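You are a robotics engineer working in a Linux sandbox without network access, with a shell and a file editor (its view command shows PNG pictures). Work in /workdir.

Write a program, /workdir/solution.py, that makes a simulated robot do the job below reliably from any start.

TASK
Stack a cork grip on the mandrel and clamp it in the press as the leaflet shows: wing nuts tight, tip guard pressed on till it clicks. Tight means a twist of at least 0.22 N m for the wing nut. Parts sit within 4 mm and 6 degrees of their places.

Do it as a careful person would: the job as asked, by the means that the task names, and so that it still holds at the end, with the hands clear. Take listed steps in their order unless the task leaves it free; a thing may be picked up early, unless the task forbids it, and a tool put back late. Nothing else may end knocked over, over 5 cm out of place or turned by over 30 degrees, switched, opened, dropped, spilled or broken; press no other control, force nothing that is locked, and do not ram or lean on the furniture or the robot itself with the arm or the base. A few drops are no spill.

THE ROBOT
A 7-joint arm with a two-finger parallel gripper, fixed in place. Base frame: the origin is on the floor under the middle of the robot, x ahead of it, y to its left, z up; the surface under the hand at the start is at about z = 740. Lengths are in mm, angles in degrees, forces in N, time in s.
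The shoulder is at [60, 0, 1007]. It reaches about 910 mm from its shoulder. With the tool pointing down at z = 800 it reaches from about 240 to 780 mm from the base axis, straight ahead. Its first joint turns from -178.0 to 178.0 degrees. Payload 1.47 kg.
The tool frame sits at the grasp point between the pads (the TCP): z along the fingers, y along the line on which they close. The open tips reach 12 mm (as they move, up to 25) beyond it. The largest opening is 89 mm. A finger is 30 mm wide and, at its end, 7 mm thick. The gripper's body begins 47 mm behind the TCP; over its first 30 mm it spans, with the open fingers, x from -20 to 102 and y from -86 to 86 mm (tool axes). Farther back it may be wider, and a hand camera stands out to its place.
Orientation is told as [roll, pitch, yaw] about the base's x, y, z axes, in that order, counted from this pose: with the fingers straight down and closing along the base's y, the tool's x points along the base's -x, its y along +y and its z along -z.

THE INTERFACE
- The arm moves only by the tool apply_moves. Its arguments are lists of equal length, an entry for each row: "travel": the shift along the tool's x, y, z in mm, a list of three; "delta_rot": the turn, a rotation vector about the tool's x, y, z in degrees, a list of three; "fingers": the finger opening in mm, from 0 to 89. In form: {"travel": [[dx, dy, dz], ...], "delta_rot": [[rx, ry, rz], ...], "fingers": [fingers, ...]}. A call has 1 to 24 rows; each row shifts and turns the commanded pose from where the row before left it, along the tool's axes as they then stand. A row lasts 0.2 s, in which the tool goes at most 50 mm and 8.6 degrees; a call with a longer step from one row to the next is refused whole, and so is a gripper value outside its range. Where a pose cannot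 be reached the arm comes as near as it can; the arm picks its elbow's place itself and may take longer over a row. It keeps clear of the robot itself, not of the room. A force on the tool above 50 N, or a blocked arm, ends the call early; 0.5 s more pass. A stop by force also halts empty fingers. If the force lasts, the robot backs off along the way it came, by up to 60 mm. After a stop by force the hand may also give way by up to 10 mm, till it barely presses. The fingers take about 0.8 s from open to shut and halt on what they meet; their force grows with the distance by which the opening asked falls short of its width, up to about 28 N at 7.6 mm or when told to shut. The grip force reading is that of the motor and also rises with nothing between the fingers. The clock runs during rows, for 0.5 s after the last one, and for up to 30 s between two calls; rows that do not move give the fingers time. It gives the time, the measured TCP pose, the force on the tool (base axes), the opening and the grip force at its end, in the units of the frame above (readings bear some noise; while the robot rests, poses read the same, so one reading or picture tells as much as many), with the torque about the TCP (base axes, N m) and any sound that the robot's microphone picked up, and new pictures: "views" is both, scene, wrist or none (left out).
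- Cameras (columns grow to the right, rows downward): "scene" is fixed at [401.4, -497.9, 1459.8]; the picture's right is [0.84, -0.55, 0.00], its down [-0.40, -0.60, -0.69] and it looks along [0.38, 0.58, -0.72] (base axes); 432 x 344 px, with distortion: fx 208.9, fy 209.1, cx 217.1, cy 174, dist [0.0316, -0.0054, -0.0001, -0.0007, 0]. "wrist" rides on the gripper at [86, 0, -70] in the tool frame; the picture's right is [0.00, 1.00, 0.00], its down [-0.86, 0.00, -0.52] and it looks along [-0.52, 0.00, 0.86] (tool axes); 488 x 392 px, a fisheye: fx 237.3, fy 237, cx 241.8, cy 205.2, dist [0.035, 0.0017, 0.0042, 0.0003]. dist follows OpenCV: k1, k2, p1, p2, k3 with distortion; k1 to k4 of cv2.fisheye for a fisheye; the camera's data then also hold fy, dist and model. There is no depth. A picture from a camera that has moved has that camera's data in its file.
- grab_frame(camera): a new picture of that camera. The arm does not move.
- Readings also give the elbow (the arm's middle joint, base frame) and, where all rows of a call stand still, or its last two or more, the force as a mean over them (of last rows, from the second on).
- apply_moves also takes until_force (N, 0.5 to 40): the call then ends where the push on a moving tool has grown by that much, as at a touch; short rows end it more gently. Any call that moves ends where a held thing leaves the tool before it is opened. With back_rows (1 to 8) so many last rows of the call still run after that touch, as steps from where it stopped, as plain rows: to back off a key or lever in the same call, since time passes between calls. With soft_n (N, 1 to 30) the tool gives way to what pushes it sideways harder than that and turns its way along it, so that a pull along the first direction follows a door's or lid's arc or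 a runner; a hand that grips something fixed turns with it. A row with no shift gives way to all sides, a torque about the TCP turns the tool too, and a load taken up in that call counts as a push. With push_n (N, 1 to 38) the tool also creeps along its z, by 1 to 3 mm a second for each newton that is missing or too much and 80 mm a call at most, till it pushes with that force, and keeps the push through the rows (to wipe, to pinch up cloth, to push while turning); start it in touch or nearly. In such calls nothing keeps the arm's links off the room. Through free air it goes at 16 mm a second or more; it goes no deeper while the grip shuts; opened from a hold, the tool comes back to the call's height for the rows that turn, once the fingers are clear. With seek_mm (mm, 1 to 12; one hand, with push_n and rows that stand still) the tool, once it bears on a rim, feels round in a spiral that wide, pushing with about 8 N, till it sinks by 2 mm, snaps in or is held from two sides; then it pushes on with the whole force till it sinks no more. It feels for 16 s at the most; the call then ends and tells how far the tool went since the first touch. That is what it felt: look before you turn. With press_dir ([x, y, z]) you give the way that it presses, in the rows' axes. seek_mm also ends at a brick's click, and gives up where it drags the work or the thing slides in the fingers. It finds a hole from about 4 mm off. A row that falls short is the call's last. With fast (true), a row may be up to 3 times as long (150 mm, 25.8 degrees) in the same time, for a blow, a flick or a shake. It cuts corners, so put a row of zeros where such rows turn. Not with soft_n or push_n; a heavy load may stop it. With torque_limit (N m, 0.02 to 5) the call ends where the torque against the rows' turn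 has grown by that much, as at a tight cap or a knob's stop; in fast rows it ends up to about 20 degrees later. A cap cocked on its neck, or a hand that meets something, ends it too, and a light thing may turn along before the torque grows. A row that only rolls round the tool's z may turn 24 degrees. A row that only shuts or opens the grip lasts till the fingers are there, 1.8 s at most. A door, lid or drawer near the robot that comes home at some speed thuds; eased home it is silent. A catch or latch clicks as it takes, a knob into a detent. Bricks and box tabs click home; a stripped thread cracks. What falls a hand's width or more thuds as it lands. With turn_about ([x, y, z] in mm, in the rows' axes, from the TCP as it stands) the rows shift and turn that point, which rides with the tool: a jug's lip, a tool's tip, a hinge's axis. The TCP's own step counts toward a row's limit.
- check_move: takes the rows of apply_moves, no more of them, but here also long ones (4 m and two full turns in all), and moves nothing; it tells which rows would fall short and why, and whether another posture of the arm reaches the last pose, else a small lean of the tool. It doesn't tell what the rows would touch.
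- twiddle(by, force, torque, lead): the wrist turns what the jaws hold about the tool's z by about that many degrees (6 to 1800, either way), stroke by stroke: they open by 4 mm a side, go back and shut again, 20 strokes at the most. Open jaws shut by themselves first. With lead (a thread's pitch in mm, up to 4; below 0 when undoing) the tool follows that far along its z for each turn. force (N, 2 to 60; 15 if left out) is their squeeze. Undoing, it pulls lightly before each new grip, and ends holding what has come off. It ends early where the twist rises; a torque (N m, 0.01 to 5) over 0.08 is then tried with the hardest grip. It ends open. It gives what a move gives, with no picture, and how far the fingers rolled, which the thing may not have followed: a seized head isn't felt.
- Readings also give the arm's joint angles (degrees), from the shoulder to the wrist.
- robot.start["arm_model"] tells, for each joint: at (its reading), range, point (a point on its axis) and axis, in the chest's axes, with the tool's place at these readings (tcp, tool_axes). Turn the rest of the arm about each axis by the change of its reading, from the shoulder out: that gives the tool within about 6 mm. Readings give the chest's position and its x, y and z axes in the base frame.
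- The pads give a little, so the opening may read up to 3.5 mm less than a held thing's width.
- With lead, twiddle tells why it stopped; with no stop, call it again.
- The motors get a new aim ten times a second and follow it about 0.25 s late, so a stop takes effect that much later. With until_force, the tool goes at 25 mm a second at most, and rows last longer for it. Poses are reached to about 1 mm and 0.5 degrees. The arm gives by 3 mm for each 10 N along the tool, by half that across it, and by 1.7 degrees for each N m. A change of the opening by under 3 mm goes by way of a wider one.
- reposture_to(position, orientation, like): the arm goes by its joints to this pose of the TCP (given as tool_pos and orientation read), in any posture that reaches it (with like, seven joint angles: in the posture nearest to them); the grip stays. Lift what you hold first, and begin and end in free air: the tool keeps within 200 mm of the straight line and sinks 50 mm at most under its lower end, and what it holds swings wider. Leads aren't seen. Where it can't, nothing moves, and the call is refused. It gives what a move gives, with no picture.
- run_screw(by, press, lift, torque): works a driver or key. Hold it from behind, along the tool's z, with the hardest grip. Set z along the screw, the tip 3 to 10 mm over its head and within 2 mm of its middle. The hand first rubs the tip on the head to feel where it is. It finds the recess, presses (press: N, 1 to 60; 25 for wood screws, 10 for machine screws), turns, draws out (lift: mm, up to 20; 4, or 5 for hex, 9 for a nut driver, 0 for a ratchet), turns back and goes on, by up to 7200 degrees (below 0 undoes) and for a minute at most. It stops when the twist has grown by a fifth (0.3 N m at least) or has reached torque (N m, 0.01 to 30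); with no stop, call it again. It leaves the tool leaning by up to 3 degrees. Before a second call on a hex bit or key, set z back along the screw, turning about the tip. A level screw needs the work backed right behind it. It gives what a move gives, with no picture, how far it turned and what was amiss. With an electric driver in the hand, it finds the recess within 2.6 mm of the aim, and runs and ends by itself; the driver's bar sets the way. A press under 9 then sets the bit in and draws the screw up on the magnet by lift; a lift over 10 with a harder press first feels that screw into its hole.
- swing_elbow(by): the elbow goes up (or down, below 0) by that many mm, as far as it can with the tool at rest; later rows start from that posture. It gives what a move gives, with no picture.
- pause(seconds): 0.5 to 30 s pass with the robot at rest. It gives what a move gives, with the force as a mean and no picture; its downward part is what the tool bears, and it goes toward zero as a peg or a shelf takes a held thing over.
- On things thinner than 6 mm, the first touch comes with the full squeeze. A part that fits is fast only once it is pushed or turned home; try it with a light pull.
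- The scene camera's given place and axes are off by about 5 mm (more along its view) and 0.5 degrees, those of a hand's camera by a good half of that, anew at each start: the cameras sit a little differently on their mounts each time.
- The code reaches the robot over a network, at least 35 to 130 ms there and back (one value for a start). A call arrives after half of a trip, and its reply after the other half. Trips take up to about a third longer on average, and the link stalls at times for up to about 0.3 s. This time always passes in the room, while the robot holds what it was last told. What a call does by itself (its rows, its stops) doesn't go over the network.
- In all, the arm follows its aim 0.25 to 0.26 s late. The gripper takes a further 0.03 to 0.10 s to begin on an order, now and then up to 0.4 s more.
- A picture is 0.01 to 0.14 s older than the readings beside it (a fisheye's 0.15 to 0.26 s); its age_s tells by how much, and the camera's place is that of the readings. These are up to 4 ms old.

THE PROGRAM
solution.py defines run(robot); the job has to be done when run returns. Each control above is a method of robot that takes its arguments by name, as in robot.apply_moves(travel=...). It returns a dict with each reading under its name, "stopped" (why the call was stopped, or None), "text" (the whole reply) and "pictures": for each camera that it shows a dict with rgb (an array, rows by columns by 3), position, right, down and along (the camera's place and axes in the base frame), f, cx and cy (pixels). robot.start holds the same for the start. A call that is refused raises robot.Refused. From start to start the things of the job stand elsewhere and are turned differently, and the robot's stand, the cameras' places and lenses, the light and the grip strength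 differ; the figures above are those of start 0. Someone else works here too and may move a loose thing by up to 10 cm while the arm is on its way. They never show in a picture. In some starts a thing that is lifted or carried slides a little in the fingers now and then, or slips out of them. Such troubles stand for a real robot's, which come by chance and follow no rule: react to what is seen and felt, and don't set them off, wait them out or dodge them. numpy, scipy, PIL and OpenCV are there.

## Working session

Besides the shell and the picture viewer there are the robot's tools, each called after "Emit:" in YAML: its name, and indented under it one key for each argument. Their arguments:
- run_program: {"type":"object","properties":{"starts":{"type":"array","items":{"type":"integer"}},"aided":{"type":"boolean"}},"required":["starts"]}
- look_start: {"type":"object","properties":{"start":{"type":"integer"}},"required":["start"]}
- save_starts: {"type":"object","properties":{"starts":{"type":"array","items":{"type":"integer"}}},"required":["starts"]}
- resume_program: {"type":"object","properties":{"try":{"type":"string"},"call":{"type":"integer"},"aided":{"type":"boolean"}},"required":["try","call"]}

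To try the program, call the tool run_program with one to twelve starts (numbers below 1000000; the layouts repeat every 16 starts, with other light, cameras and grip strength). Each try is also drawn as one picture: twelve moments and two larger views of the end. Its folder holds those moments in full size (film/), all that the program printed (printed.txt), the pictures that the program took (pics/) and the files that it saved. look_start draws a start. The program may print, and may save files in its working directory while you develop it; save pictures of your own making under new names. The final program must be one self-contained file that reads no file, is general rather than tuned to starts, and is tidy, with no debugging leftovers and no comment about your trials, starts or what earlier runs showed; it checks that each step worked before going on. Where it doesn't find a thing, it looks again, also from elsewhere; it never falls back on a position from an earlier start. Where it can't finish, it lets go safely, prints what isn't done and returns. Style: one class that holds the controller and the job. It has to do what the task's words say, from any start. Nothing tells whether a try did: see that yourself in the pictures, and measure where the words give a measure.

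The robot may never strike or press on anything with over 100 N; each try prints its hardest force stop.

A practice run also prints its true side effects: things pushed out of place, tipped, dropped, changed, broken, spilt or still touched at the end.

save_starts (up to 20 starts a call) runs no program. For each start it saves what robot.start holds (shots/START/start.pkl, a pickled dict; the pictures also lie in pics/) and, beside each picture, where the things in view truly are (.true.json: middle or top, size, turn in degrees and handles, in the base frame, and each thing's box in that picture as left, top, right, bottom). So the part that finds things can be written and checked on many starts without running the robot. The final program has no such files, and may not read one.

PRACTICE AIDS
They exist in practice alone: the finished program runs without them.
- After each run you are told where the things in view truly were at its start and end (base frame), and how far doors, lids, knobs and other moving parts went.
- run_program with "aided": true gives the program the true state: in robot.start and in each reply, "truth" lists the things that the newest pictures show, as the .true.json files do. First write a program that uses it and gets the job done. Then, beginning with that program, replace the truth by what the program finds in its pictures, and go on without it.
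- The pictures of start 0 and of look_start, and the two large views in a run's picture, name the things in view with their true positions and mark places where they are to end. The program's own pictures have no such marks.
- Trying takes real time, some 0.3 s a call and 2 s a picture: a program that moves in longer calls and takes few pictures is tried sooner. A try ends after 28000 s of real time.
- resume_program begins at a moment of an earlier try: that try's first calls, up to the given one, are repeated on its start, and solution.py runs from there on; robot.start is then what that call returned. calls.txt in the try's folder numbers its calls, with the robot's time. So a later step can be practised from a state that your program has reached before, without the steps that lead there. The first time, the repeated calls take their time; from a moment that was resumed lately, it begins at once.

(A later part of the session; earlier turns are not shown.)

```bash
cd /workdir && cat src/a_head.py src/b_vision.py
```

```text
"""Stack a cork grip on its mandrel, clamp it in the press and cap the tip.

Lengths are in mm, angles in degrees. A hand pose is [x, y, z, heading, tilt, roll]:
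the camera side of the hand faces the heading, and a positive tilt swings the
fingertips towards it. A part's pose is the middle of its foot and a rotation.
"""
from types import SimpleNamespace as Record

import cv2
import numpy as np
from scipy import ndimage
from scipy.optimize import least_squares
from scipy.spatial.transform import Rotation

# The parts, and the order of the rings on the leaflet from the bottom up.
TABLE = 740.0
STACK = ["black", "red", "plain", "plain", "long", "green", "long", "plain", "red", "black"]
ORDER = ["mandrel", *STACK, "bar", "nut", "nut", "guard"]
HEIGHT = dict(black=12.7, red=12.7, green=12.7, plain=12.7, long=25.4, bar=15.0, nut=20.0, guard=18.0)
WIDTH = dict.fromkeys(STACK, 31.5) | dict(bar=40.0, nut=16.0, guard=16.0, mandrel=6.0)
BASE_TOP = TABLE + 25.0
POST_TOP = TABLE + 201.5
POST_SPACING = 60.0
HOLDER_HEIGHT = 30.0
MANDREL_LENGTH = 212.0
MANDREL_TOP = TABLE + 215.0
HUB_HEIGHT = 10.0
PITCH = 1.25
TIGHT = 0.36  # N m, with a margin over the 0.22 asked

# Log colours against the mat: lightness, red over green, green over blue.
COLOUR = dict(black=(-0.5, 0.2, 0.21), red=(-0.2, 1.03, 0.32), green=(-0.12, -0.35, 0.63),
              plain=(0.5, 0.27, 0.48))
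# What a blob of each kind may really be, and how much a good fit of that shape counts.
LOOK_ALIKE = dict(plain=dict(plain=1.0, long=1.0), nut=dict(nut=1.0, guard=0.79), guard=dict(nut=1.0, guard=0.88))

# The robot.
SHOULDER = np.array([60.0, 0.0, 1007.0])
UPPER_ARM, FOREARM = 297.6, 351.2
CAMERA_AT = np.array([86.15, 0.0, -69.65])
CAMERA_AXES = Rotation.from_euler("xyz", [0.06, 31.13, -89.97], degrees=True).as_matrix()
READY = np.array([600.0, 0.0, TABLE + 360, 0.0, 0.0, 0.0])
READY_JOINTS = [0, 14, 0, 78, 0, 88, 0]
TRAVEL_Z = TABLE + 270.0
LOOK_HEIGHT = 70.0

# The overhead map of the bench.
CELL = 2.0
GRID = np.dstack(np.meshgrid(np.arange(190, 1010, CELL), np.arange(-660, 660, CELL), indexing="ij"))
UP = np.array([0.0, 0.0, 1.0])


# ---------------------------------------------------------------- geometry

def norm(v):
    return np.linalg.norm(v, axis=-1)


def wrap(angle, period=360.0):
    return (angle + period / 2) % period - period / 2


def turn(vector):
    return Rotation.from_rotvec(vector, degrees=True).as_matrix()


def level(angle):
    """The level unit vector at this angle."""
    angle = np.radians(angle)
    return np.stack([np.cos(angle), np.sin(angle), 0 * angle], -1)


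def bearing(v):
    return np.degrees(np.arctan2(v[..., 1], v[..., 0]))


def hand_axes(pose):
    angles = np.asarray(pose, float)[..., 3:] * [1, -1, 1]
    return Rotation.from_euler("ZYX", angles, degrees=True).as_matrix() * [1, -1, -1]


def hand_angles(axes, heading):
    """Heading, tilt and roll of these tool axes, the heading counted near the given one."""
    angles = Rotation.from_matrix(axes * [1, -1, -1]).as_euler("ZYX", degrees=True) * [1, -1, 1]
    angles[0] = heading + wrap(angles[0] - heading)
    return angles


def fingertip(gap):
    """How far the fingertips stand beyond the TCP at this opening."""
    return np.sqrt(55 ** 2 - (gap / 2 - 8.2) ** 2) - 30


def hand_boxes(gap):
    """The hand as boxes in tool axes (low and high corner): four of the body, then the fingers."""
    half, tip = gap / 2, fingertip(gap)
    boxes = [[(-31, -51, -160), (31, 51, -47)], [(-55, -17, -122), (-30, 17, -82)],
             [(72, -22, -100), (105, 22, -65)], [(30, -16, -150), (90, 16, -90)]]
    for x, inner, outer, back, front in [(15, half, half + 7.5, tip - 14, tip),
                                         (15, half, half + 15, tip - 42, tip - 14),
                                         (16, half + 5, half + 27, tip - 55, tip - 33),
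                                         (16, half + 12, min(86, half + 46), -75, tip - 50)]:
        boxes += [[(-x, inner, back), (x, outer, front)], [(-x, -outer, back), (x, -inner, front)]]
    return np.array(boxes, float)


def lattice(low, high, counts):
    sides = [np.linspace(*side) for side in zip(low, high, counts)]
    return np.stack(np.meshgrid(*sides, indexing="ij"), -1).reshape(-1, len(sides))


# ---------------------------------------------------------------- camera

def make_view(reply, mount):
    """The wrist picture of a reply, with the tool's pose and the pixels that the hand leaves free."""
    data = reply["pictures"]["wrist"]
    rgb = data["rgb"].astype(np.float32)
    view = Record(rgb=rgb, log=np.log(cv2.GaussianBlur(rgb, (0, 0), 0.6) + 8),
                  focal=np.array([data["f"], data["fy"]]), centre=np.array([data["cx"], data["cy"]]),
                  lens=np.array(data["dist"]), tcp=np.array(reply["tool_pos"], float),
                  tool=np.array([data["right"], data["down"], data["along"]]).T @ CAMERA_AXES)
    set_mount(view, mount)
    rows, columns = np.indices(rgb.shape[:2])
    hidden = ((rows >= 335) | (np.hypot(columns - data["cx"], rows - data["cy"]) > 255)).astype(np.uint8)
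    hidden[0] = hidden[:, 0] = hidden[:, -1] = 1
    for low, high in hand_boxes(reply["finger_gap"])[4:]:
        corners = project(view, view.tcp + lattice(low, high, (5, 5, 5)) @ view.tool.T)
        cv2.fillConvexPoly(hidden, cv2.convexHull(corners.astype(np.int32)), 1)
    view.free = 1 - cv2.dilate(hidden, np.ones((5, 5), np.uint8))
    return view


def set_mount(view, mount):
    """Place the camera, given how it is shifted and turned on its mount."""
    view.eye = view.tcp + view.tool @ (CAMERA_AT + mount[:3])
    view.axes = turn(mount[3:6]) @ CAMERA_AXES @ view.tool.T


def project(view, points):
    local = (points - view.eye) @ view.axes.T
    radius = np.maximum(np.hypot(local[..., 0], local[..., 1]), 1e-9)
    angle = np.arctan2(radius, local[..., 2])
    bent = angle * (1 + angle ** 2 * np.polyval(view.lens[::-1], angle ** 2))
    return local[..., :2] * (bent / radius)[..., None] * view.focal + view.centre


def sample(image, pixels, mode=cv2.INTER_LINEAR):
    table = pixels.reshape(-1, pixels.shape[-2], 2).astype(np.float32)
    values = cv2.remap(image, table, None, mode, borderMode=cv2.BORDER_REPLICATE)
    return values.reshape(pixels.shape[:-1] + image.shape[2:])


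def in_sight(view, points):
    return sample(view.free, project(view, points), cv2.INTER_NEAREST) > 0


def dark_spot(view, point, radius, search):
    """The pixel of a hole of this radius within `search` pixels of where the point shows, or None."""
    size = radius * view.focal[0] / norm(point - view.eye)
    corner = np.round(project(view, point)).astype(int) - 24
    if not in_sight(view, point + 14 * level(np.arange(0, 360, 45))).all():
        return None
    pixels = corner + np.indices((49, 49)).T
    patch = sample(view.rgb, pixels)[..., :2].max(-1)
    soft = cv2.GaussianBlur(patch, (0, 0), 0.4 * size)
    around = [ndimage.shift(soft, step[:2], order=1, mode="nearest")
              for step in (1.6 * size + 1) * level(np.arange(0, 360, 45))]
    depth = np.where(norm(pixels - corner - 24) <= search, np.min(around, 0) - soft, 0)
    spot = pixels.reshape(-1, 2)[depth.argmax()].astype(float)
    for _ in range(4):
        away = norm(pixels - spot)
        rim, floor = np.median(patch[(away > size + 1.5) & (away < size + 3)]), patch[away < size + 0.5].min()
        if floor > 0.7 * rim or depth.max() < 0.15 * rim:
            return None
        weight = np.clip((rim - patch) / (rim - floor) - 0.25, 0, 0.5) * (away < size + 2)
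        spot = np.tensordot(weight, pixels, 2) / weight.sum()
    return spot


def find_tip(view, point):
    """The bright end face of the mandrel at this point's height and near it, or None."""
    spots, around = point + lattice((-7, -7, 0), (7, 7, 0), (57, 57, 1)), level(np.arange(0, 360, 30))
    face, rim = (sample(view.log[..., 2], project(view, spots[:, None] + radius * around), cv2.INTER_CUBIC)
                 for radius in (0.8, 2.7))
    contrast = face.mean(1) - np.sort(rim, 1)[:, 6:].mean(1)
    if contrast.max() < 0.15:
        return None
    weight = (contrast - 0.7 * contrast.max()).clip(0) * (norm(spots - spots[contrast.argmax()]) < 2)
    return weight @ spots / weight.sum()


def find_foot(view, point, heading):
    """The held mandrel's foot near this point: where its dark stripe ends on the block below, or None."""
    spots = point + np.arange(-16, 16, 0.25)[:, None] * level(heading)
    stripe = spots[:, None] + [[-0.7], [0], [0.7]] * level(heading + 90)
    blue = sample(view.log[..., 2], project(view, stripe), cv2.INTER_CUBIC).mean(1)
    rise = ndimage.gaussian_filter1d(blue, 4, order=1)
    return spots[rise.argmax()] - 2.2 * level(heading) if rise.max() > 0.008 else None


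def calibrate(views, holes, heights):
    """Find the camera's offset on its mount from holes seen in several views.

    `heights` holds the heights at which each hole may lie. Returns the offset and the holes' places.
    """
    mount, points = np.zeros(6), np.array(holes, float)
    for search, height_error in ((11, 8.0), (4, 4.0), (2.5, 0.15)):
        seen = [[(k, dark_spot(view, point, 3.5, search)) for k, point in enumerate(points)
                 if view.eye[2] - point[2] > 0.72 * norm(view.eye - point)] for view in views]
        seen = [[(k, spot) for k, spot in spots if spot is not None] for spots in seen]
        prior = np.array(holes, float)
        if height_error < 8:
            prior[:, 2] = [min(options, key=lambda h: abs(h - z)) for options, z in zip(heights, points[:, 2])]

        def misfit(x):
            trial = x[6:].reshape(-1, 3)
            errors = [x[:3] / 30, x[3:6] / 3, ((trial - prior) * 0.2 / [8, 8, height_error]).ravel()]
            for view, spots in zip(views, seen):
                set_mount(view, x[:6])
                pixels = project(view, trial)
                errors += [pixels[k] - spot for k, spot in spots]
            return np.concatenate(errors)

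        best = least_squares(misfit, np.r_[mount, points.ravel()], loss="soft_l1", f_scale=0.3, max_nfev=30).x
        best = least_squares(misfit, best, loss="cauchy", f_scale=0.3, max_nfev=15).x
        misfit(best)
        mount, points = best[:6], best[6:].reshape(-1, 3)
    return mount, points


# ---------------------------------------------------------------- edge models
# An outline is an array of edge points, each followed by the edge's direction there.

def arc(radius, z, count, middle=0.0, half=180.0, at=(0, 0)):
    angles = middle + half * ((2 * np.arange(count) + 1) / count - 1)
    return np.hstack([radius * level(angles) + [*at, z], level(angles + 90)])


def line(start, end, count):
    start, way = np.array(start, float), np.subtract(end, start)
    return np.hstack([start + way * (np.arange(count)[:, None] + 0.5) / count, np.tile(way / norm(way), (count, 1))])


def flanks(eye, radius, low, high, count, at=(0, 0)):
    """The two lines along which an upright cylinder stands out, and the half angle between them."""
    eye = eye - [*at, 0]
    half = np.degrees(np.arccos(min(1, radius / np.hypot(*eye[:2]))))
    feet = radius * level(bearing(eye) + np.array([-half, half])) + [*at, 0]
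    return np.vstack([line(foot + low * UP, foot + high * UP, count) for foot in feet]), half


def block(eye, half_x, half_y, height, spacing):
    """The top edges of a block and the bottom edges that face the eye."""
    corners = np.array([[1, 1, 0], [-1, 1, 0], [-1, -1, 0], [1, -1, 0]]) * [half_x, half_y, 0]
    edges = []
    for a, b in zip(corners, np.roll(corners, -1, 0)):
        count = int(norm(a - b) / spacing)
        edges.append(line(a + height * UP, b + height * UP, count))
        if (eye - a) @ (a + b) > 0:
            edges.append(line(a, b, count // 2))
    return np.vstack(edges)


def outline(kind, eye):
    """The edges of a part that show from this eye, in the part's own axes."""
    facing = bearing(eye)
    if kind in STACK:
        near, far = (HEIGHT[kind], 0) if eye[2] > 0 else (0, HEIGHT[kind])
        sides, half = flanks(eye, 15.5, near, far, 1 + int(HEIGHT[kind] / norm(eye) * np.hypot(*eye[:2]) / 2))
        edges = [arc(15.5, near, 48), arc(3.3, near, 20)]
        if half > 40:
            edges += [sides, arc(15.5, far, 20, facing, half)]
    elif kind == "top":
        edges = [arc(15.5, 0, 10, facing + side, 35) for side in (-125, 125)] + [arc(3.3, 0, 14, facing, 60)]
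    elif kind == "bar":
        edges = [block(eye, 82, 20, 15, 5), arc(3.65, 15, 20)]
        edges += [arc(4.65, 15, 20, at=(x, 0)) for x in (-POST_SPACING, POST_SPACING)]
    elif kind == "nut":
        edges = [arc(7.6, HUB_HEIGHT, 14, middle, 68) for middle in (90, -90)] + [arc(4.3, HUB_HEIGHT, 16)]
        if np.hypot(*eye[:2]) > 0.5 * eye[2]:
            edges += [arc(8, 0, 6, facing + side, 20) for side in (-42, 42)]
        for x in (-13, 13):
            rim = arc(6.5, 0, 8, 90 - 2 * x, 65, (x, 13.5))[:, [0, 2, 1, 3, 5, 4]]
            edges += [rim + [0, y, 0, 0, 0, 0] for y in (-1.6, 1.6)]
            end = 6.5 * level(bearing(eye[::2] - [x, 13.5]) - np.sign(x) * 87)[[0, 2, 1]] + [x, 0, 13.5]
            edges.append(line(end - [0, 1.2, 0], end + [0, 1.2, 0], 8))
    elif kind == "guard":
        sides, half = flanks(eye, 7.8, 3, 14, 5)
        edges = [arc(6.6, 18, 16, facing + 180, 70), arc(6.6, 18, 6, facing, 60), sides,
                 arc(7, 0, 14, facing, 70)] if half > 70 else [arc(7.9, 14, 40)]
    elif kind == "press":
        edges = [block(eye, 85, 35, 25, 6), arc(3.3, 25, 24)]
        for x in (-POST_SPACING, POST_SPACING):
            edges += [arc(3.3, POST_TOP - TABLE, 16, at=(x, 0)), flanks(eye, 4, 90, 198, 14, (x, 0))[0]]
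    else:
        edges = [block(eye, 20, 20, HOLDER_HEIGHT, 3)] + [line((x, -20, 4), (x, 20, 4), 5) for x in (-40, 40)]
    return np.vstack(edges)


def fit(views, kind, place, axes, span, frame=np.eye(3), held=False):
    """Lay a part's edges on the pictures' edges.

    The search covers `span` (three shifts, three turns) either way along the frame's axes.
    Returns the place, the axes and the mean strength of the edges.
    """
    span, parts = np.array(span, float), []
    for view in views:
        edges = outline(kind, (view.eye - place) @ axes)
        if not held:
            edges = edges[in_sight(view, place + edges[:, :3] @ axes.T)]
        if len(edges):
            points = place + edges[:, :3] @ axes.T
            along = project(view, points + 0.1 * edges[:, 3:] @ axes.T) - project(view, points)
            shade = view.log.mean(-1, keepdims=True)
            parts.append((view, 2 * view.log - 1.4 * shade, edges[:, :3],
                          along[:, ::-1] * [-1, 1] / (norm(along)[:, None] + 1e-9)))
    if not parts:
        return place, axes, 0.0

    def strength(trials, step):
        turned = turn(trials[:, 3:] @ frame.T) @ axes
        steps = []
        for view, image, points, across in parts:
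            pixels = project(view, points @ turned.transpose(0, 2, 1) + (place + trials[:, :3] @ frame.T)[:, None])
            steps.append(norm(sample(image, pixels + step * across, cv2.INTER_CUBIC)
                              - sample(image, pixels - step * across, cv2.INTER_CUBIC)))
        return np.sqrt(np.hstack(steps) + 0.02).mean(1)

    random = np.random.default_rng(0)
    trials = random.uniform(-1, 1, (900, 6)) * span
    for stage in range(8):
        scores = strength(trials, 1.6 if stage < 2 else 0.9)
        best = trials[np.argsort(-scores)[:20]]
        spread = 1.3 * np.cov(best.T) + np.diag((0.005 * span) ** 2)
        fresh = random.multivariate_normal(best[:8].mean(0), spread, 160)
        trials = np.vstack([best, np.clip(fresh, -1.2 * span, 1.2 * span)])
    x = best[:8].mean(0)
    return place + frame @ x[:3], turn(frame @ x[3:]) @ axes, float(scores.max())


# ---------------------------------------------------------------- the overhead map

def overhead(view):
    """One view laid on the map: log colour against the mat, how unlike the mat it is, and what it covers."""
    points = np.dstack([GRID, np.full(GRID.shape[:2], TABLE + 10)])
    covered = in_sight(view, points) & (view.eye[2] - points[..., 2] > 0.6 * norm(points - view.eye))
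    colour = sample(view.log, project(view, points))
    colour -= np.median(colour[covered & (abs(GRID - [580, 0]) < [300, 500]).all(-1)], axis=0)
    light = colour.mean(-1)
    hue = norm(colour - light[..., None])
    mat = (covered & (hue < 0.12)).astype(np.float32)
    shade, weight = (cv2.blur(cv2.blur(layer, (25, 25)), (25, 25)) for layer in (light * mat, mat))
    light -= shade / (weight + 1e-3)
    tones = np.dstack([light, colour[..., 0] - colour[..., 1], colour[..., 1] - colour[..., 2]])
    return tones, np.maximum(hue / 0.2, abs(light) / 0.3), covered


def merge(views):
    """The colours and the occupied cells on which most of the views agree."""
    tones, odd, covered = map(np.array, zip(*map(overhead, views)))
    count = covered.sum(0)
    odd = np.take_along_axis(np.sort(np.where(covered, odd, 99), 0), ((count - 1).clip(0) // 3)[None], 0)[0]
    tones = np.sort(np.where(covered[..., None], tones, 99), 0)
    middle = [np.take_along_axis(tones, k.clip(0)[None, ..., None], 0)[0] for k in ((count - 1) // 2, count // 2)]
    return np.mean(middle, 0), (odd > 1) & (count > 0)


def footprint(centre, yaw, half_x, half_y, cells=GRID):
    local = (cells - centre[:2]) @ turn(yaw * UP)[:2, :2]
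    return (abs(local) <= [half_x, half_y]).all(-1)


def find_block(kind, mask, half_x, half_y):
    """The rectangle of this size that best fills the mask while standing free, or None."""
    reach = CELL * np.ceil((np.hypot(half_x, half_y) + 12) / CELL)
    cells = np.dstack(np.meshgrid(*[np.arange(-reach, reach + 1, CELL)] * 2, indexing="ij"))
    best, found = 0.62, None
    for yaw in range(0, 180, 4):
        inside = footprint(np.zeros(2), yaw, half_x, half_y, cells)
        margin = footprint(np.zeros(2), yaw, half_x + 12, half_y + 12, cells) & ~inside
        score = cv2.filter2D(mask.astype(np.float32), -1, inside / inside.sum() - margin / margin.sum())
        if score.max() > best:
            best = score.max()
            found = Record(kind=kind, place=np.r_[GRID.reshape(-1, 2)[score.argmax()], TABLE], axes=turn(yaw * UP))
    return found


def find_discs(mask, radius):
    """The middles of the blobs at least this thick, thickest first; they are cleared from the mask."""
    found = []
    while True:
        depth = CELL * cv2.distanceTransform(mask.astype(np.uint8), cv2.DIST_L2, 5)
        peak = cv2.GaussianBlur(depth, (0, 0), 1.0).argmax()
        if depth.flat[peak] < radius:
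            return found
        found.append(GRID.reshape(-1, 2)[peak])
        mask &= norm(GRID - found[-1]) > (21 if radius > 10 else 25)


def ring_colour(tone):
    return min(COLOUR, key=lambda name: norm((tone - COLOUR[name]) * [0.6, 1, 1]))


def read_map(views, fixed):
    """The parts on the mat, roughly placed, and points on everything else that stands there.

    The press and the holder are looked for only if they are not yet among the `fixed` things.
    """
    tones, occupied = merge(views)
    labels, _ = ndimage.label(occupied)
    foreign = (np.bincount(labels.ravel())[labels] * CELL ** 2 > 30000) | (norm(GRID - SHOULDER[:2]) > 890)
    foreign = occupied & (foreign | (abs(GRID[..., 1]) > 630))
    gaps, _ = ndimage.label(~occupied)
    mask = (occupied | (np.bincount(gaps.ravel())[gaps] * CELL ** 2 < 120)) & ~foreign
    parts = []
    for kind, half_x, half_y, tint in (("press", 115, 36, tones[..., 1] < 0.45), ("bar", 83, 21, tones[..., 1] > 0.35),
                                       ("holder", 40, 22, tones[..., 1] < 0.5)):
        part = fixed.get(kind) or find_block(kind, mask & tint, half_x, half_y)
        if part:
            parts.append(part)
            mask &= ~footprint(part.place, bearing(part.axes[:, 0]), half_x + 5, half_y + 4)
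    for centre in find_discs(mask, 11.5):
        kind = ring_colour(np.median(tones[norm(GRID - centre) < 10], axis=0))
        parts.append(Record(kind=kind, place=np.r_[centre, TABLE], axes=np.eye(3)))
    small = mask.copy()
    for centre in find_discs(mask, 4.5):
        _, red, yellow = np.median(tones[occupied & (norm(GRID - centre) < 7)], axis=0)
        for _ in range(3):
            cells = GRID[small & (norm(GRID - centre) < 23)]
            centre = cells.mean(0)
        if yellow > 0.28:
            parts.append(Record(kind="guard" if red > 0.82 * yellow else "nut", place=np.r_[centre, TABLE],
                                axes=turn(bearing(np.linalg.eigh(np.cov(cells.T))[1][:, 1]) * UP)))
    # The leaflet leans back from its front edge; the other things are smaller.
    foreign = ndimage.binary_opening(foreign & (GRID[..., 0] > 400), iterations=2)
    rise = np.minimum(np.cumsum(foreign, 0) * CELL * 1.9, 275)
    return parts, np.dstack([GRID, TABLE + rise])[::4, ::4][foreign[::4, ::4]]


def holes_of(parts):
    """The holes in these parts' top faces, and the heights at which each may lie."""
    holes, heights = [], []
    for part in parts:
        tops = dict(plain=(12.7, 25.4), red=(12.7,), green=(12.7,), bar=(15.0,), press=(25.0,)).get(part.kind)
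        for x in (-POST_SPACING, 0, POST_SPACING) if part.kind == "bar" else (0,) if tops else ():
            holes.append(part.place + part.axes @ [x, 0, np.mean(tops)])
            heights.append(TABLE + np.array(tops))
    return holes, heights


def sharpen(part, views):
    """Fit a part of the map to the views that show it best, and tell it from the kind that looks like it there."""
    views = [view for view in views if in_sight(view, part.place + 18 * level(np.arange(0, 360, 60))).all()]
    views = sorted(views, key=lambda view: norm((view.eye - part.place)[:2]))[:6 if part.kind == "press" else 3]
    weights = LOOK_ALIKE.get(part.kind, {part.kind: 1.0})
    spins = dict(nut=20, bar=4, press=3, holder=6)
    fits = {kind: fit(views, kind, part.place, part.axes, [7, 7, 0, 0, 0, spins.get(kind, 0)]) for kind in weights}
    part.kind = max(fits, key=lambda kind: weights[kind] * fits[kind][2])
    part.place, part.axes, part.strength = fits[part.kind]
```

```bash
cd /workdir && cat src/c_plan.py && sed -n 1,290p src/d_job.py
```

```text
# ---------------------------------------------------------------- planning

def rod_points(radius, low, high, spacing=8.0):
    """Points on an upright cylinder."""
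    around = radius * level(np.linspace(0, 360, int(4 + radius), endpoint=False))
    heights = np.linspace(high, low, 1 + int((high - low) / spacing))
    return (around + heights[:, None, None] * UP).reshape(-1, 3)


def surface(part):
    """Points on those faces of a part that the hand could run into."""
    if part.kind == "press":
        points = [lattice((-85, -35, 25), (85, 35, 25), (25, 8, 1)), lattice((-115, -35, 7), (115, 35, 7), (32, 8, 1))]
        points += [rod_points(4, 25, POST_TOP - TABLE, 14) + [x, 0, 0] for x in (-POST_SPACING, POST_SPACING)]
    elif part.kind == "holder":
        points = [lattice((-20, -20, 15), (20, 20, HOLDER_HEIGHT), (7, 7, 2)), lattice((-40, -20, 7), (40, 20, 7), (12, 6, 1))]
    elif part.kind == "bar":
        points = [lattice((-82, -20, 5), (82, 20, 15), (24, 3, 2))]
    elif part.kind == "nut":
        points = [rod_points(8, 10, 10), lattice((-19.5, -1.7, 12), (19.5, 1.7, 19), (7, 2, 2))]
    elif part.kind == "mandrel":
        points = [rod_points(4, 20, MANDREL_LENGTH + 4, 16)]
    else:
        points = [rod_points(WIDTH[part.kind] / 2, 4, HEIGHT[part.kind])]
    return part.place + np.vstack(points) @ part.axes.T


def assembly(press, count):
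    """Points on the press with the first `count` parts of the job in place."""
    points, height = [surface(press)], BASE_TOP
    for kind in ORDER[:count]:
        part = Record(kind=kind, place=np.r_[press.place[:2], TABLE if kind == "mandrel" else height], axes=press.axes)
        if kind == "nut":
            points += [part.place + press.axes[:, 0] * x + rod_points(19.5, 12, 22) for x in (-POST_SPACING, POST_SPACING)]
        else:
            points.append(surface(part))
            height += HEIGHT.get(kind, 0)
    return np.vstack(points)


def wrist_and_elbow(poses):
    """Where the arm's wrist and the back end of its forearm are for these hand poses, elbow up."""
    along = hand_axes(poses)[..., 2]
    forearm = (poses[:, :3] - SHOULDER) * [1, 1, 0]
    for _ in range(3):
        across = forearm - along * (forearm * along).sum(-1, keepdims=True)
        wrist = poses[:, :3] - 246.8 * along - 76 * across / norm(across)[:, None]
        distance = norm(wrist - SHOULDER)[:, None]
        out = (wrist - SHOULDER) / distance
        over = UP - out * out[:, 2:]
        inner = np.clip((FOREARM ** 2 + distance ** 2 - UPPER_ARM ** 2) / (2 * FOREARM * distance), -1, 1)
        slope = np.arccos(inner) + np.arcsin(77.5 / FOREARM)
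        forearm = out * np.cos(slope) - over / norm(over)[:, None] * np.sin(slope)
    return wrist, wrist - FOREARM * forearm


def overreach(poses):
    """By how much these poses are too far away for the arm."""
    return norm(wrist_and_elbow(poses)[0] - SHOULDER) - 638


def clearance(poses, gap, points, load=None):
    """The room left around the fingers, hand and arm at each pose; 1 is ample, 0 is touching."""
    axes, boxes = hand_axes(poses), hand_boxes(gap)
    ample = [14] * 4 + [5] * 4 + [8] * 4
    if load is not None:
        boxes, ample = np.vstack([boxes, [load]]), ample + [8]
    wrist, elbow = wrist_and_elbow(poses)
    local = ((points - poses[:, None, :3]) @ axes).astype(np.float32)
    room = [norm(np.maximum(np.maximum(low - local, local - high), 0)).min(1) / want
            for (low, high), want in zip(boxes.astype(np.float32), ample)]
    tall = points[points[:, 2] > TABLE + 60]
    flange = poses[:, :3] - 180 * axes[..., 2]
    for start, end, radius in ((flange, flange - 85 * axes[..., 2], 42), (flange - 67 * axes[..., 2], wrist, 50),
                               (wrist, elbow, 51)):
        way, offsets = (end - start)[:, None], tall - start[:, None]
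        part = np.clip((offsets * way).sum(-1) / (way ** 2).sum(-1), 0, 1)
        room.append((norm(offsets - part[..., None] * way).min(1, initial=999) - radius) / 22)
    return np.min(room, 0)


def grasp_pose(part, angles, width):
    """The pose with these angles in which the fingertips reach down both sides of the part."""
    axes, tip = hand_axes(np.r_[0, 0, 0, angles]), fingertip(width)
    corners = lattice((-15, -width / 2 - 7.5, tip), (15, width / 2 + 7.5, tip), (2, 2, 1)) @ axes.T
    corner = np.sign(angles[1]) * max(0, 15 - 2 / max(np.tan(np.radians(abs(angles[1]))), 1e-3))
    position = part.place - axes @ [-corner, 0, tip]
    position[2] = part.place[2] + dict(guard=4.0, long=5.0).get(part.kind, 1.6) - corners[:, 2].min()
    return np.r_[position, angles]


def lifted(pose, height):
    return pose + np.r_[0, 0, height, 0, 0, 0]


def aloft(pose):
    """The pose at travelling height over this one, drawn in if the arm cannot reach it."""
    pose = np.r_[pose[:2], max(TRAVEL_Z, pose[2]), pose[3:]]
    for _ in range(3):
        pose[:3] -= 1.1 * max(0, overreach(pose[None])[0]) * level(bearing(pose - np.r_[SHOULDER, 0, 0, 0]))
    return pose


def grasp_choices(part):
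    """The ways to take a part: its cost, the hand's angles, the width gripped and the opening before."""
    outward, yaw = bearing(part.place), bearing(part.axes[:, 0])
    if part.kind == "bar":
        ways = [(abs(roll) * 4, yaw + side, roll, 40) for side in (0, 180) for roll in (0, -5, 5, -10, 10, -14, 14)]
    elif part.kind == "nut":
        ways = [(abs(skew) * 0.6, yaw + side + skew, 0, 16) for side in (0, 180) for skew in range(-24, 25, 8)]
        ways += [(25 + abs(skew), yaw + side + skew, 0, 39) for side in (90, 270) for skew in range(-16, 17, 8)]
    else:
        ways = [(0, outward + swing, 0, WIDTH[part.kind]) for swing in range(-150, 151, 10)]
    for cost, heading, roll, width in ways:
        swing = wrap(heading - outward)
        if abs(swing) <= 155:
            for tilt in (-14, -7, 0, 6, 12, 17, 21, 25, 29, 33, 37, 41, 45):
                for spare in (14, 8):
                    yield (cost + 0.04 * abs(swing) + 0.25 * abs(tilt) + 0.006 * tilt ** 2 + 14 - spare,
                           np.array([outward + swing, tilt, roll]), width, width + spare)


def plan_grasp(part, points):
    """The cheapest grasp of a part that the arm reaches and that keeps clear of the points, or None."""
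    points = points[(norm((points - part.place)[:, :2]) < 170) | (points[:, 2] > TABLE + 40)]
    points = points[norm((points - part.place)[:, :2]) < 520]
    choices = sorted(grasp_choices(part), key=lambda choice: choice[0])
    poses = np.array([grasp_pose(part, angles, width) for _, angles, width, _ in choices])
    reached = np.maximum(overreach(poses), overreach(lifted(poses, LOOK_HEIGHT))) <= 0
    best = None
    for (cost, _, width, opening), pose in zip(np.array(choices, object)[reached], poses[reached]):
        if best and cost >= best.cost:
            break
        room = clearance(pose[None], opening, points)[0]
        if room > 0.2 and (not best or cost + 100 * (1 - min(room, 1)) < best.cost):
            path = np.linspace(lifted(pose, LOOK_HEIGHT), aloft(pose), 6)
            load = [(-85, -20, 0), (85, 20, 30)] if part.kind == "bar" else None
            room = min(room, clearance(lifted(pose, 12)[None], opening, points)[0],
                       clearance(lifted(pose, 30)[None], opening, points)[0], clearance(path, opening, points, load).min())
            cost += 100 * (1 - min(room, 1))
            if room > 0.2 and (not best or cost < best.cost):
                best = Record(part=part, pose=pose, width=width, opening=opening, cost=cost, room=room)
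    return best


# ---------------------------------------------------------------- the job

class CorkGripJob:
    """Drives the arm through the leaflet's steps. A step that goes wrong raises RuntimeError and is tried again."""

    def __init__(self, robot):
        self.robot = robot
        self.troubles = (RuntimeError, ValueError, robot.Refused)
        self.opening = 89.0
        self.mount = None
        self.held = None
        self.heard = ""
        self.fixed, self.parts, self.others = {}, [], np.empty((0, 3))
        self.surveys = 0
        self.placed = 0
        self.nuts = []
        self.clamped = False
        self.read(robot.start)
        self.aim = self.pose

    # ---- moving

    def read(self, reply):
        self.reply = reply
        axes = Rotation.from_euler("xyz", reply["orientation"], degrees=True).as_matrix() * [-1, 1, -1]
        position = np.array(reply["tool_pos"], float)
        self.pose = np.r_[position, hand_angles(axes, bearing(position) - reply["joint angles"][6])]
        self.heard += str(reply.get("heard", ""))

    def send(self, rows, goal, trust=0.3, views="none", **limits):
        """Run rows of (shift, turn) towards the goal; True if a limit ended them early.

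        `trust` is how far the measured pose corrects the idea of where the arm was sent.
        """
        for first in range(0, len(rows), 24):
            part = np.array(rows[first:first + 24], float)
            self.read(self.robot.apply_moves(travel=part[:, :3].tolist(), delta_rot=part[:, 3:].tolist(),
                                             fingers=[float(self.opening)] * len(part),
                                             views=views if first + 24 >= len(rows) else "none", **limits))
            short = any("out of reach" in key for key in self.reply)
            if short or self.reply["stopped"]:
                trust = 1
                break
        self.aim = goal + trust * (self.pose - goal)
        if self.held and self.reply["finger_gap"] < 0.6 * self.held.width:
            kind, self.held = self.held.kind, None
            raise RuntimeError(f"the {kind} left the fingers")
        if short and norm((self.pose - goal)[:3]) > 3:
            raise RuntimeError("a pose was out of reach")
        if self.reply["stopped"] and not limits:
            raise RuntimeError(f"a move was {self.reply['stopped']}")
        return bool(self.reply["stopped"])

    def move(self, *poses, step=45.0, rest=0, **options):
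        """Go through these poses in straight lines."""
        path = [self.aim]
        for pose in poses:
            change = pose - path[-1]
            count = int(np.ceil(max(norm(change[:3]) / step, norm(change[3:]) / 7.5, 1)))
            path += list(np.linspace(path[-1], pose, count + 1)[1:])
        path = np.array(path + [path[-1]] * rest)
        axes = Rotation.from_matrix(hand_axes(path))
        rows = np.hstack([axes[:-1].inv().apply(np.diff(path[:, :3], axis=0)),
                          (axes[:-1].inv() * axes[1:]).as_rotvec(degrees=True)])
        far = norm(path[:, :3] - path[0, :3]).max() > 100
        return self.send(rows.round(4), path[-1], trust=0.8 if far else 0.3, **options)

    def spin(self, angle, step=22.5, advance=0.0, **limits):
        """Roll the upright hand clockwise, sinking by `advance`."""
        count = int(np.ceil(max(abs(angle) / step, 1)))
        rows = [[0, 0, advance / count, 0, 0, angle / count]] * count
        return self.send(rows, self.aim - [0, 0, advance, angle, 0, 0], **limits)

    def fingers(self, opening):
        if opening != self.opening:
            self.opening = opening
            self.send([np.zeros(6)], self.aim, trust=0)
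        return self.reply["finger_gap"]

    def straighten(self):
        """Go to the ready pose, in the posture that leaves every joint the most room."""
        self.read(self.robot.reposture_to(position=READY[:3].tolist(), orientation=[0, 0, 180], like=READY_JOINTS))
        self.aim = self.pose

    def travel(self, *poses, opening=None, **options):
        """Rise clear of the press, unwind the shoulder if it has swung round, then go through these poses."""
        if self.aim[2] < TRAVEL_Z - 25:
            self.move(*([lifted(self.aim, 60)] if self.aim[2] < TABLE + 80 else []), aloft(self.aim))
        if abs(self.reply["joint angles"][2]) > 65:
            self.move(READY)
            self.straighten()
        if opening is not None:
            self.opening = opening
        self.move(*poses, **options)

    def look(self, pose, far=False):
        """The hand camera's view from this pose."""
        (self.travel if far else self.move)(pose, rest=2, views="wrist")
        return make_view(self.reply, np.zeros(6) if self.mount is None else self.mount)

    # ---- finding things

    def survey(self):
        """Look over the whole mat, each time from other places, and list what lies on it."""
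        swing = (0, 9, -9)[self.surveys % 3]
        self.surveys += 1
        poses = [np.r_[radius * level(angle + swing)[:2], TABLE + 290, angle + swing, tilt, 0] for radius, angle, tilt in
                 ((430, 0, 15), (430, -38, 15), (690, -28, 24), (720, 0, 26), (690, 28, 24), (430, 38, 15))]
        poses += [np.array([x, y + 3 * swing, TABLE + 260, heading, tilt, 0.0]) for x, y, heading, tilt in
                  ((560, 130, 100, 10), (600, 0, 0, 0), (560, -130, -100, 10))]
        self.travel(poses[0], opening=89)
        views = [self.look(pose, far=True) for pose in poses]
        if self.mount is None:
            holes, heights = holes_of(read_map(views, {})[0])
            if len(holes) < 4:
                raise RuntimeError("too few parts are in sight")
            self.mount, _ = calibrate(views, holes, heights)
        parts, self.others = read_map(views, self.fixed)
        for part in parts:
            if part.kind not in self.fixed:
                sharpen(part, views)
        parts = [part for part in parts if part.strength > 0.42]
        self.fixed = {part.kind: part for part in parts if part.kind in ("press", "holder")}
        self.parts = [part for part in parts if part.kind not in self.fixed]
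        if len(self.fixed) < 2:
            raise RuntimeError("the press or the mandrel's holder is not in sight")

    def missing(self, kind):
        """Whether fewer parts of this kind lie on the mat than are still needed."""
        return sum(part.kind == kind for part in self.parts) < ORDER[self.placed:].count(kind)

    def obstacles(self, but=None):
        things = [part for part in self.parts if part is not but] + [self.fixed["holder"]]
        if not self.placed:
            things.append(Record(kind="mandrel", place=self.fixed["holder"].place, axes=np.eye(3)))
        return np.vstack([self.others, assembly(self.fixed["press"], self.placed), *map(surface, things)])

    def on_press(self, height, along=0.0):
        """The point at this height over the press's middle, or that far along towards a post."""
        press = self.fixed["press"]
        return np.r_[(press.place + along * press.axes[:, 0])[:2], height]

    def press_heading(self):
        """The heading square to the press that points away from the robot."""
        return wrap(bearing(self.fixed["press"].axes[:, 1]), 180)

    def stack_top(self):
        return BASE_TOP + sum(HEIGHT[kind] for kind in ORDER[:self.placed] if kind in STACK or kind == "bar")

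    def looks_at(self, point):
        """Slanting views of a point on the press, from one side after another."""
        for swing in (0, 35):
            heading, beyond = self.press_heading() + swing, 20 + 0.3 * (POST_TOP - point[2])
            pose = np.r_[point[:2] + beyond * level(heading)[:2], TRAVEL_Z + 10, heading, 0, 0]
            yield self.look(aloft(pose), far=True)

    def tip_pose(self, heading):
        """A pose from which the camera sees the mandrel's tip past whatever the hand holds."""
        if not self.held:
            return np.r_[self.on_press(MANDREL_TOP + 65) - 20 * level(heading), heading, 0, 0]
        back = 20 + 0.4 * abs(self.held.lean[0])
        return self.carrying(self.on_press(MANDREL_TOP + 38) - back * level(heading), heading)

    # ---- handling parts

    def pick(self, kind):
        """Take up the easiest part of this kind, level and squarely between the fingers."""
        for _ in range(2):
            grasps = [plan_grasp(part, self.obstacles(but=part)) for part in self.parts if part.kind == kind]
            if not any(grasps):
                raise RuntimeError(f"no {kind} part is {'within reach' if grasps else 'in sight'}")
            grasp = min(filter(None, grasps), key=lambda grasp: grasp.cost)
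            self.take(grasp)
            if not grasp.pose[5]:
                return
            self.put_down()
        raise RuntimeError(f"the {kind} cannot be gripped squarely")

    def take(self, grasp):
        part = grasp.part
        self.travel(aloft(grasp.pose), opening=grasp.opening)
        view = self.look(lifted(grasp.pose, LOOK_HEIGHT))
        seen, yaw = part.place, bearing(part.axes[:, 0])
        part.place, part.axes, strength = fit([view], part.kind, part.place, part.axes,
                                              [11, 11, 0, 0, 0, dict(nut=15, bar=3).get(part.kind, 0)])
        if strength < 0.55 or norm(part.place - seen) > 6:
            raise RuntimeError(f"the {part.kind} part is no longer where it was")
        pose = grasp_pose(part, grasp.pose[3:] + [wrap(bearing(part.axes[:, 0]) - yaw), 0, 0], grasp.width)
        self.move(lifted(pose, 28))
        if self.move(pose, step=5, until_force=6) and self.pose[2] > pose[2] + 2.5:
            raise RuntimeError(f"the fingers met something over the {part.kind} part")
        if norm((self.pose - pose)[:3]) > 1.2:
            self.move(pose)
        gap = self.fingers(0)
        if not -3.5 < gap - grasp.width < 3:
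            self.fingers(grasp.opening)
            raise RuntimeError(f"the fingers closed to {gap:.0f} mm at the {part.kind} part")
        self.parts = [other for other in self.parts if other is not part]
        self.hold(part.kind, part.place, grasp.width, wrap(bearing(part.axes[:, 0]) - self.pose[3], 180))
        self.move(lifted(pose, LOOK_HEIGHT), aloft(pose))

    def hold(self, kind, foot, width, yaw=0.0):
        """Note how the upright part with its foot here lies in the closed fingers."""
        tool = hand_axes(self.pose)
        offset = (foot - self.pose[:3]) @ tool
        if abs(self.pose[5]) < 2:
            offset[1] = 0
        self.held = Record(kind=kind, width=width, offset=offset, lean=self.pose[4:] * [1, abs(self.pose[5]) >= 2],
                           yaw=yaw if kind == "nut" else 0.0, height_known=False)

    def carrying(self, foot, heading):
        """The hand pose that holds the part upright with its foot here."""
        pose = np.r_[foot, heading, self.held.lean]
        pose[:3] -= hand_axes(pose) @ self.held.offset
        return pose

    def foot(self):
        return self.pose[:3] + hand_axes(self.pose) @ self.held.offset

    def check_hold(self, pose):
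        """Go to this pose, see whether the part has slid in the fingers, and return the view.

        One picture cannot tell a slide along the fingers from one across them, so the first is
        assumed until a touch has told the part's height.
        """
        view, held = self.look(pose), self.held
        axes, frame = turn((self.pose[3] + held.yaw) * UP), turn(self.pose[3] * UP)

        def slide(span, along):
            place = fit([view], held.kind, self.foot(), axes, [*span, 0, 0, 0], along, held=True)[0]
            return (place - self.foot()) @ view.tool

        shift = slide([10, 1.5, 0], frame) if held.height_known else slide([0, 1.5, 10], view.tool)
        if norm(shift[::2]) < (2.5 if held.kind == "nut" else 1.2):
            shift = slide([1.5, 1.5, 0], frame) if held.kind in STACK else np.zeros(3)
        held.offset = held.offset + shift * [1, 0, 1]
        if held.kind in STACK:
            # The fingers centre a ring, so if it shows to one side, it is the camera that sits off.
            self.mount[1] -= 0.6 * np.clip(shift[1], -1, 1)
            set_mount(view, self.mount)
        return view

    def free_spot(self, kind):
        """A place in easy reach with room all round, as near the hand as may be."""
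        points = self.obstacles()[::3, :2]
        spots = lattice((330, -400), (560, 400), (12, 41))
        spots = spots[(norm(spots) > 390) & (norm(spots) < 600)]
        room = np.array([norm(points - spot).min() for spot in spots]) - (70 if kind == "bar" else 0)
        return np.r_[spots[np.argmax(np.minimum(room, 75) - 0.02 * norm(spots - self.pose[:2]))], TABLE]

    def put_down(self):
        """Stand the held part on a free place of the mat, or the mandrel in its holder."""
        if self.held.kind == "mandrel":
            self.move_mandrel(self.on_press(TABLE), self.fixed["holder"].place + HOLDER_HEIGHT * UP)
            return
        spot = self.free_spot(self.held.kind)
        pose = self.carrying(spot, bearing(spot))
        self.travel(aloft(pose), lifted(pose, 22))
        self.move(lifted(pose, -12), step=3, until_force=4)
        part = Record(kind=self.held.kind, place=np.r_[self.foot()[:2], TABLE],
                      axes=turn((self.pose[3] + self.held.yaw) * UP))
        self.release()
        self.parts.append(part)

    def release(self, spare=11):
        width, self.held = self.held.width, None
        self.fingers(width + spare)

    def touch_down(self, point, heading, depth, force=3.0, lift=0):
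        """Lower the held part's foot onto this point until it meets something, by `depth` past it at most."""
        hover = self.foot()[2] + lift if lift else point[2] + 7
        self.move(*([lifted(self.aim, lift)] if lift else []), self.carrying(np.r_[point[:2], hover], heading))
        self.move(self.carrying(point - depth * UP, heading), step=1.5, until_force=force)
        return self.foot()

    def note_height(self, felt, true):
        """Correct the idea of the hold from a touch: the foot was at the true height, not at the one reckoned."""
        self.held.offset = self.held.offset + np.clip(true - felt, -10, 10) * UP @ hand_axes(self.pose)
        self.held.height_known = True

    def feel_in(self, mouth, heading, sink, tries, force=3.0):
        """Lower the held part at `mouth` until its foot is `sink` below it, always at the likeliest untried spot."""
        spots = lattice((-5, -5), (5, 5), (41, 41))
        belief = np.exp(-norm(spots) ** 2 / 1.6) + 0.05 * np.exp(-norm(spots) ** 2 / 14)
        heights = []
        for _ in range(tries):
            chance = ndimage.gaussian_filter(belief.reshape(41, 41), 3)
            foot = self.touch_down(mouth + [*spots[chance.argmax()], 0], heading, sink + 3, force, 3.5 * bool(heights))
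            if foot[2] < mouth[2] - sink:
```

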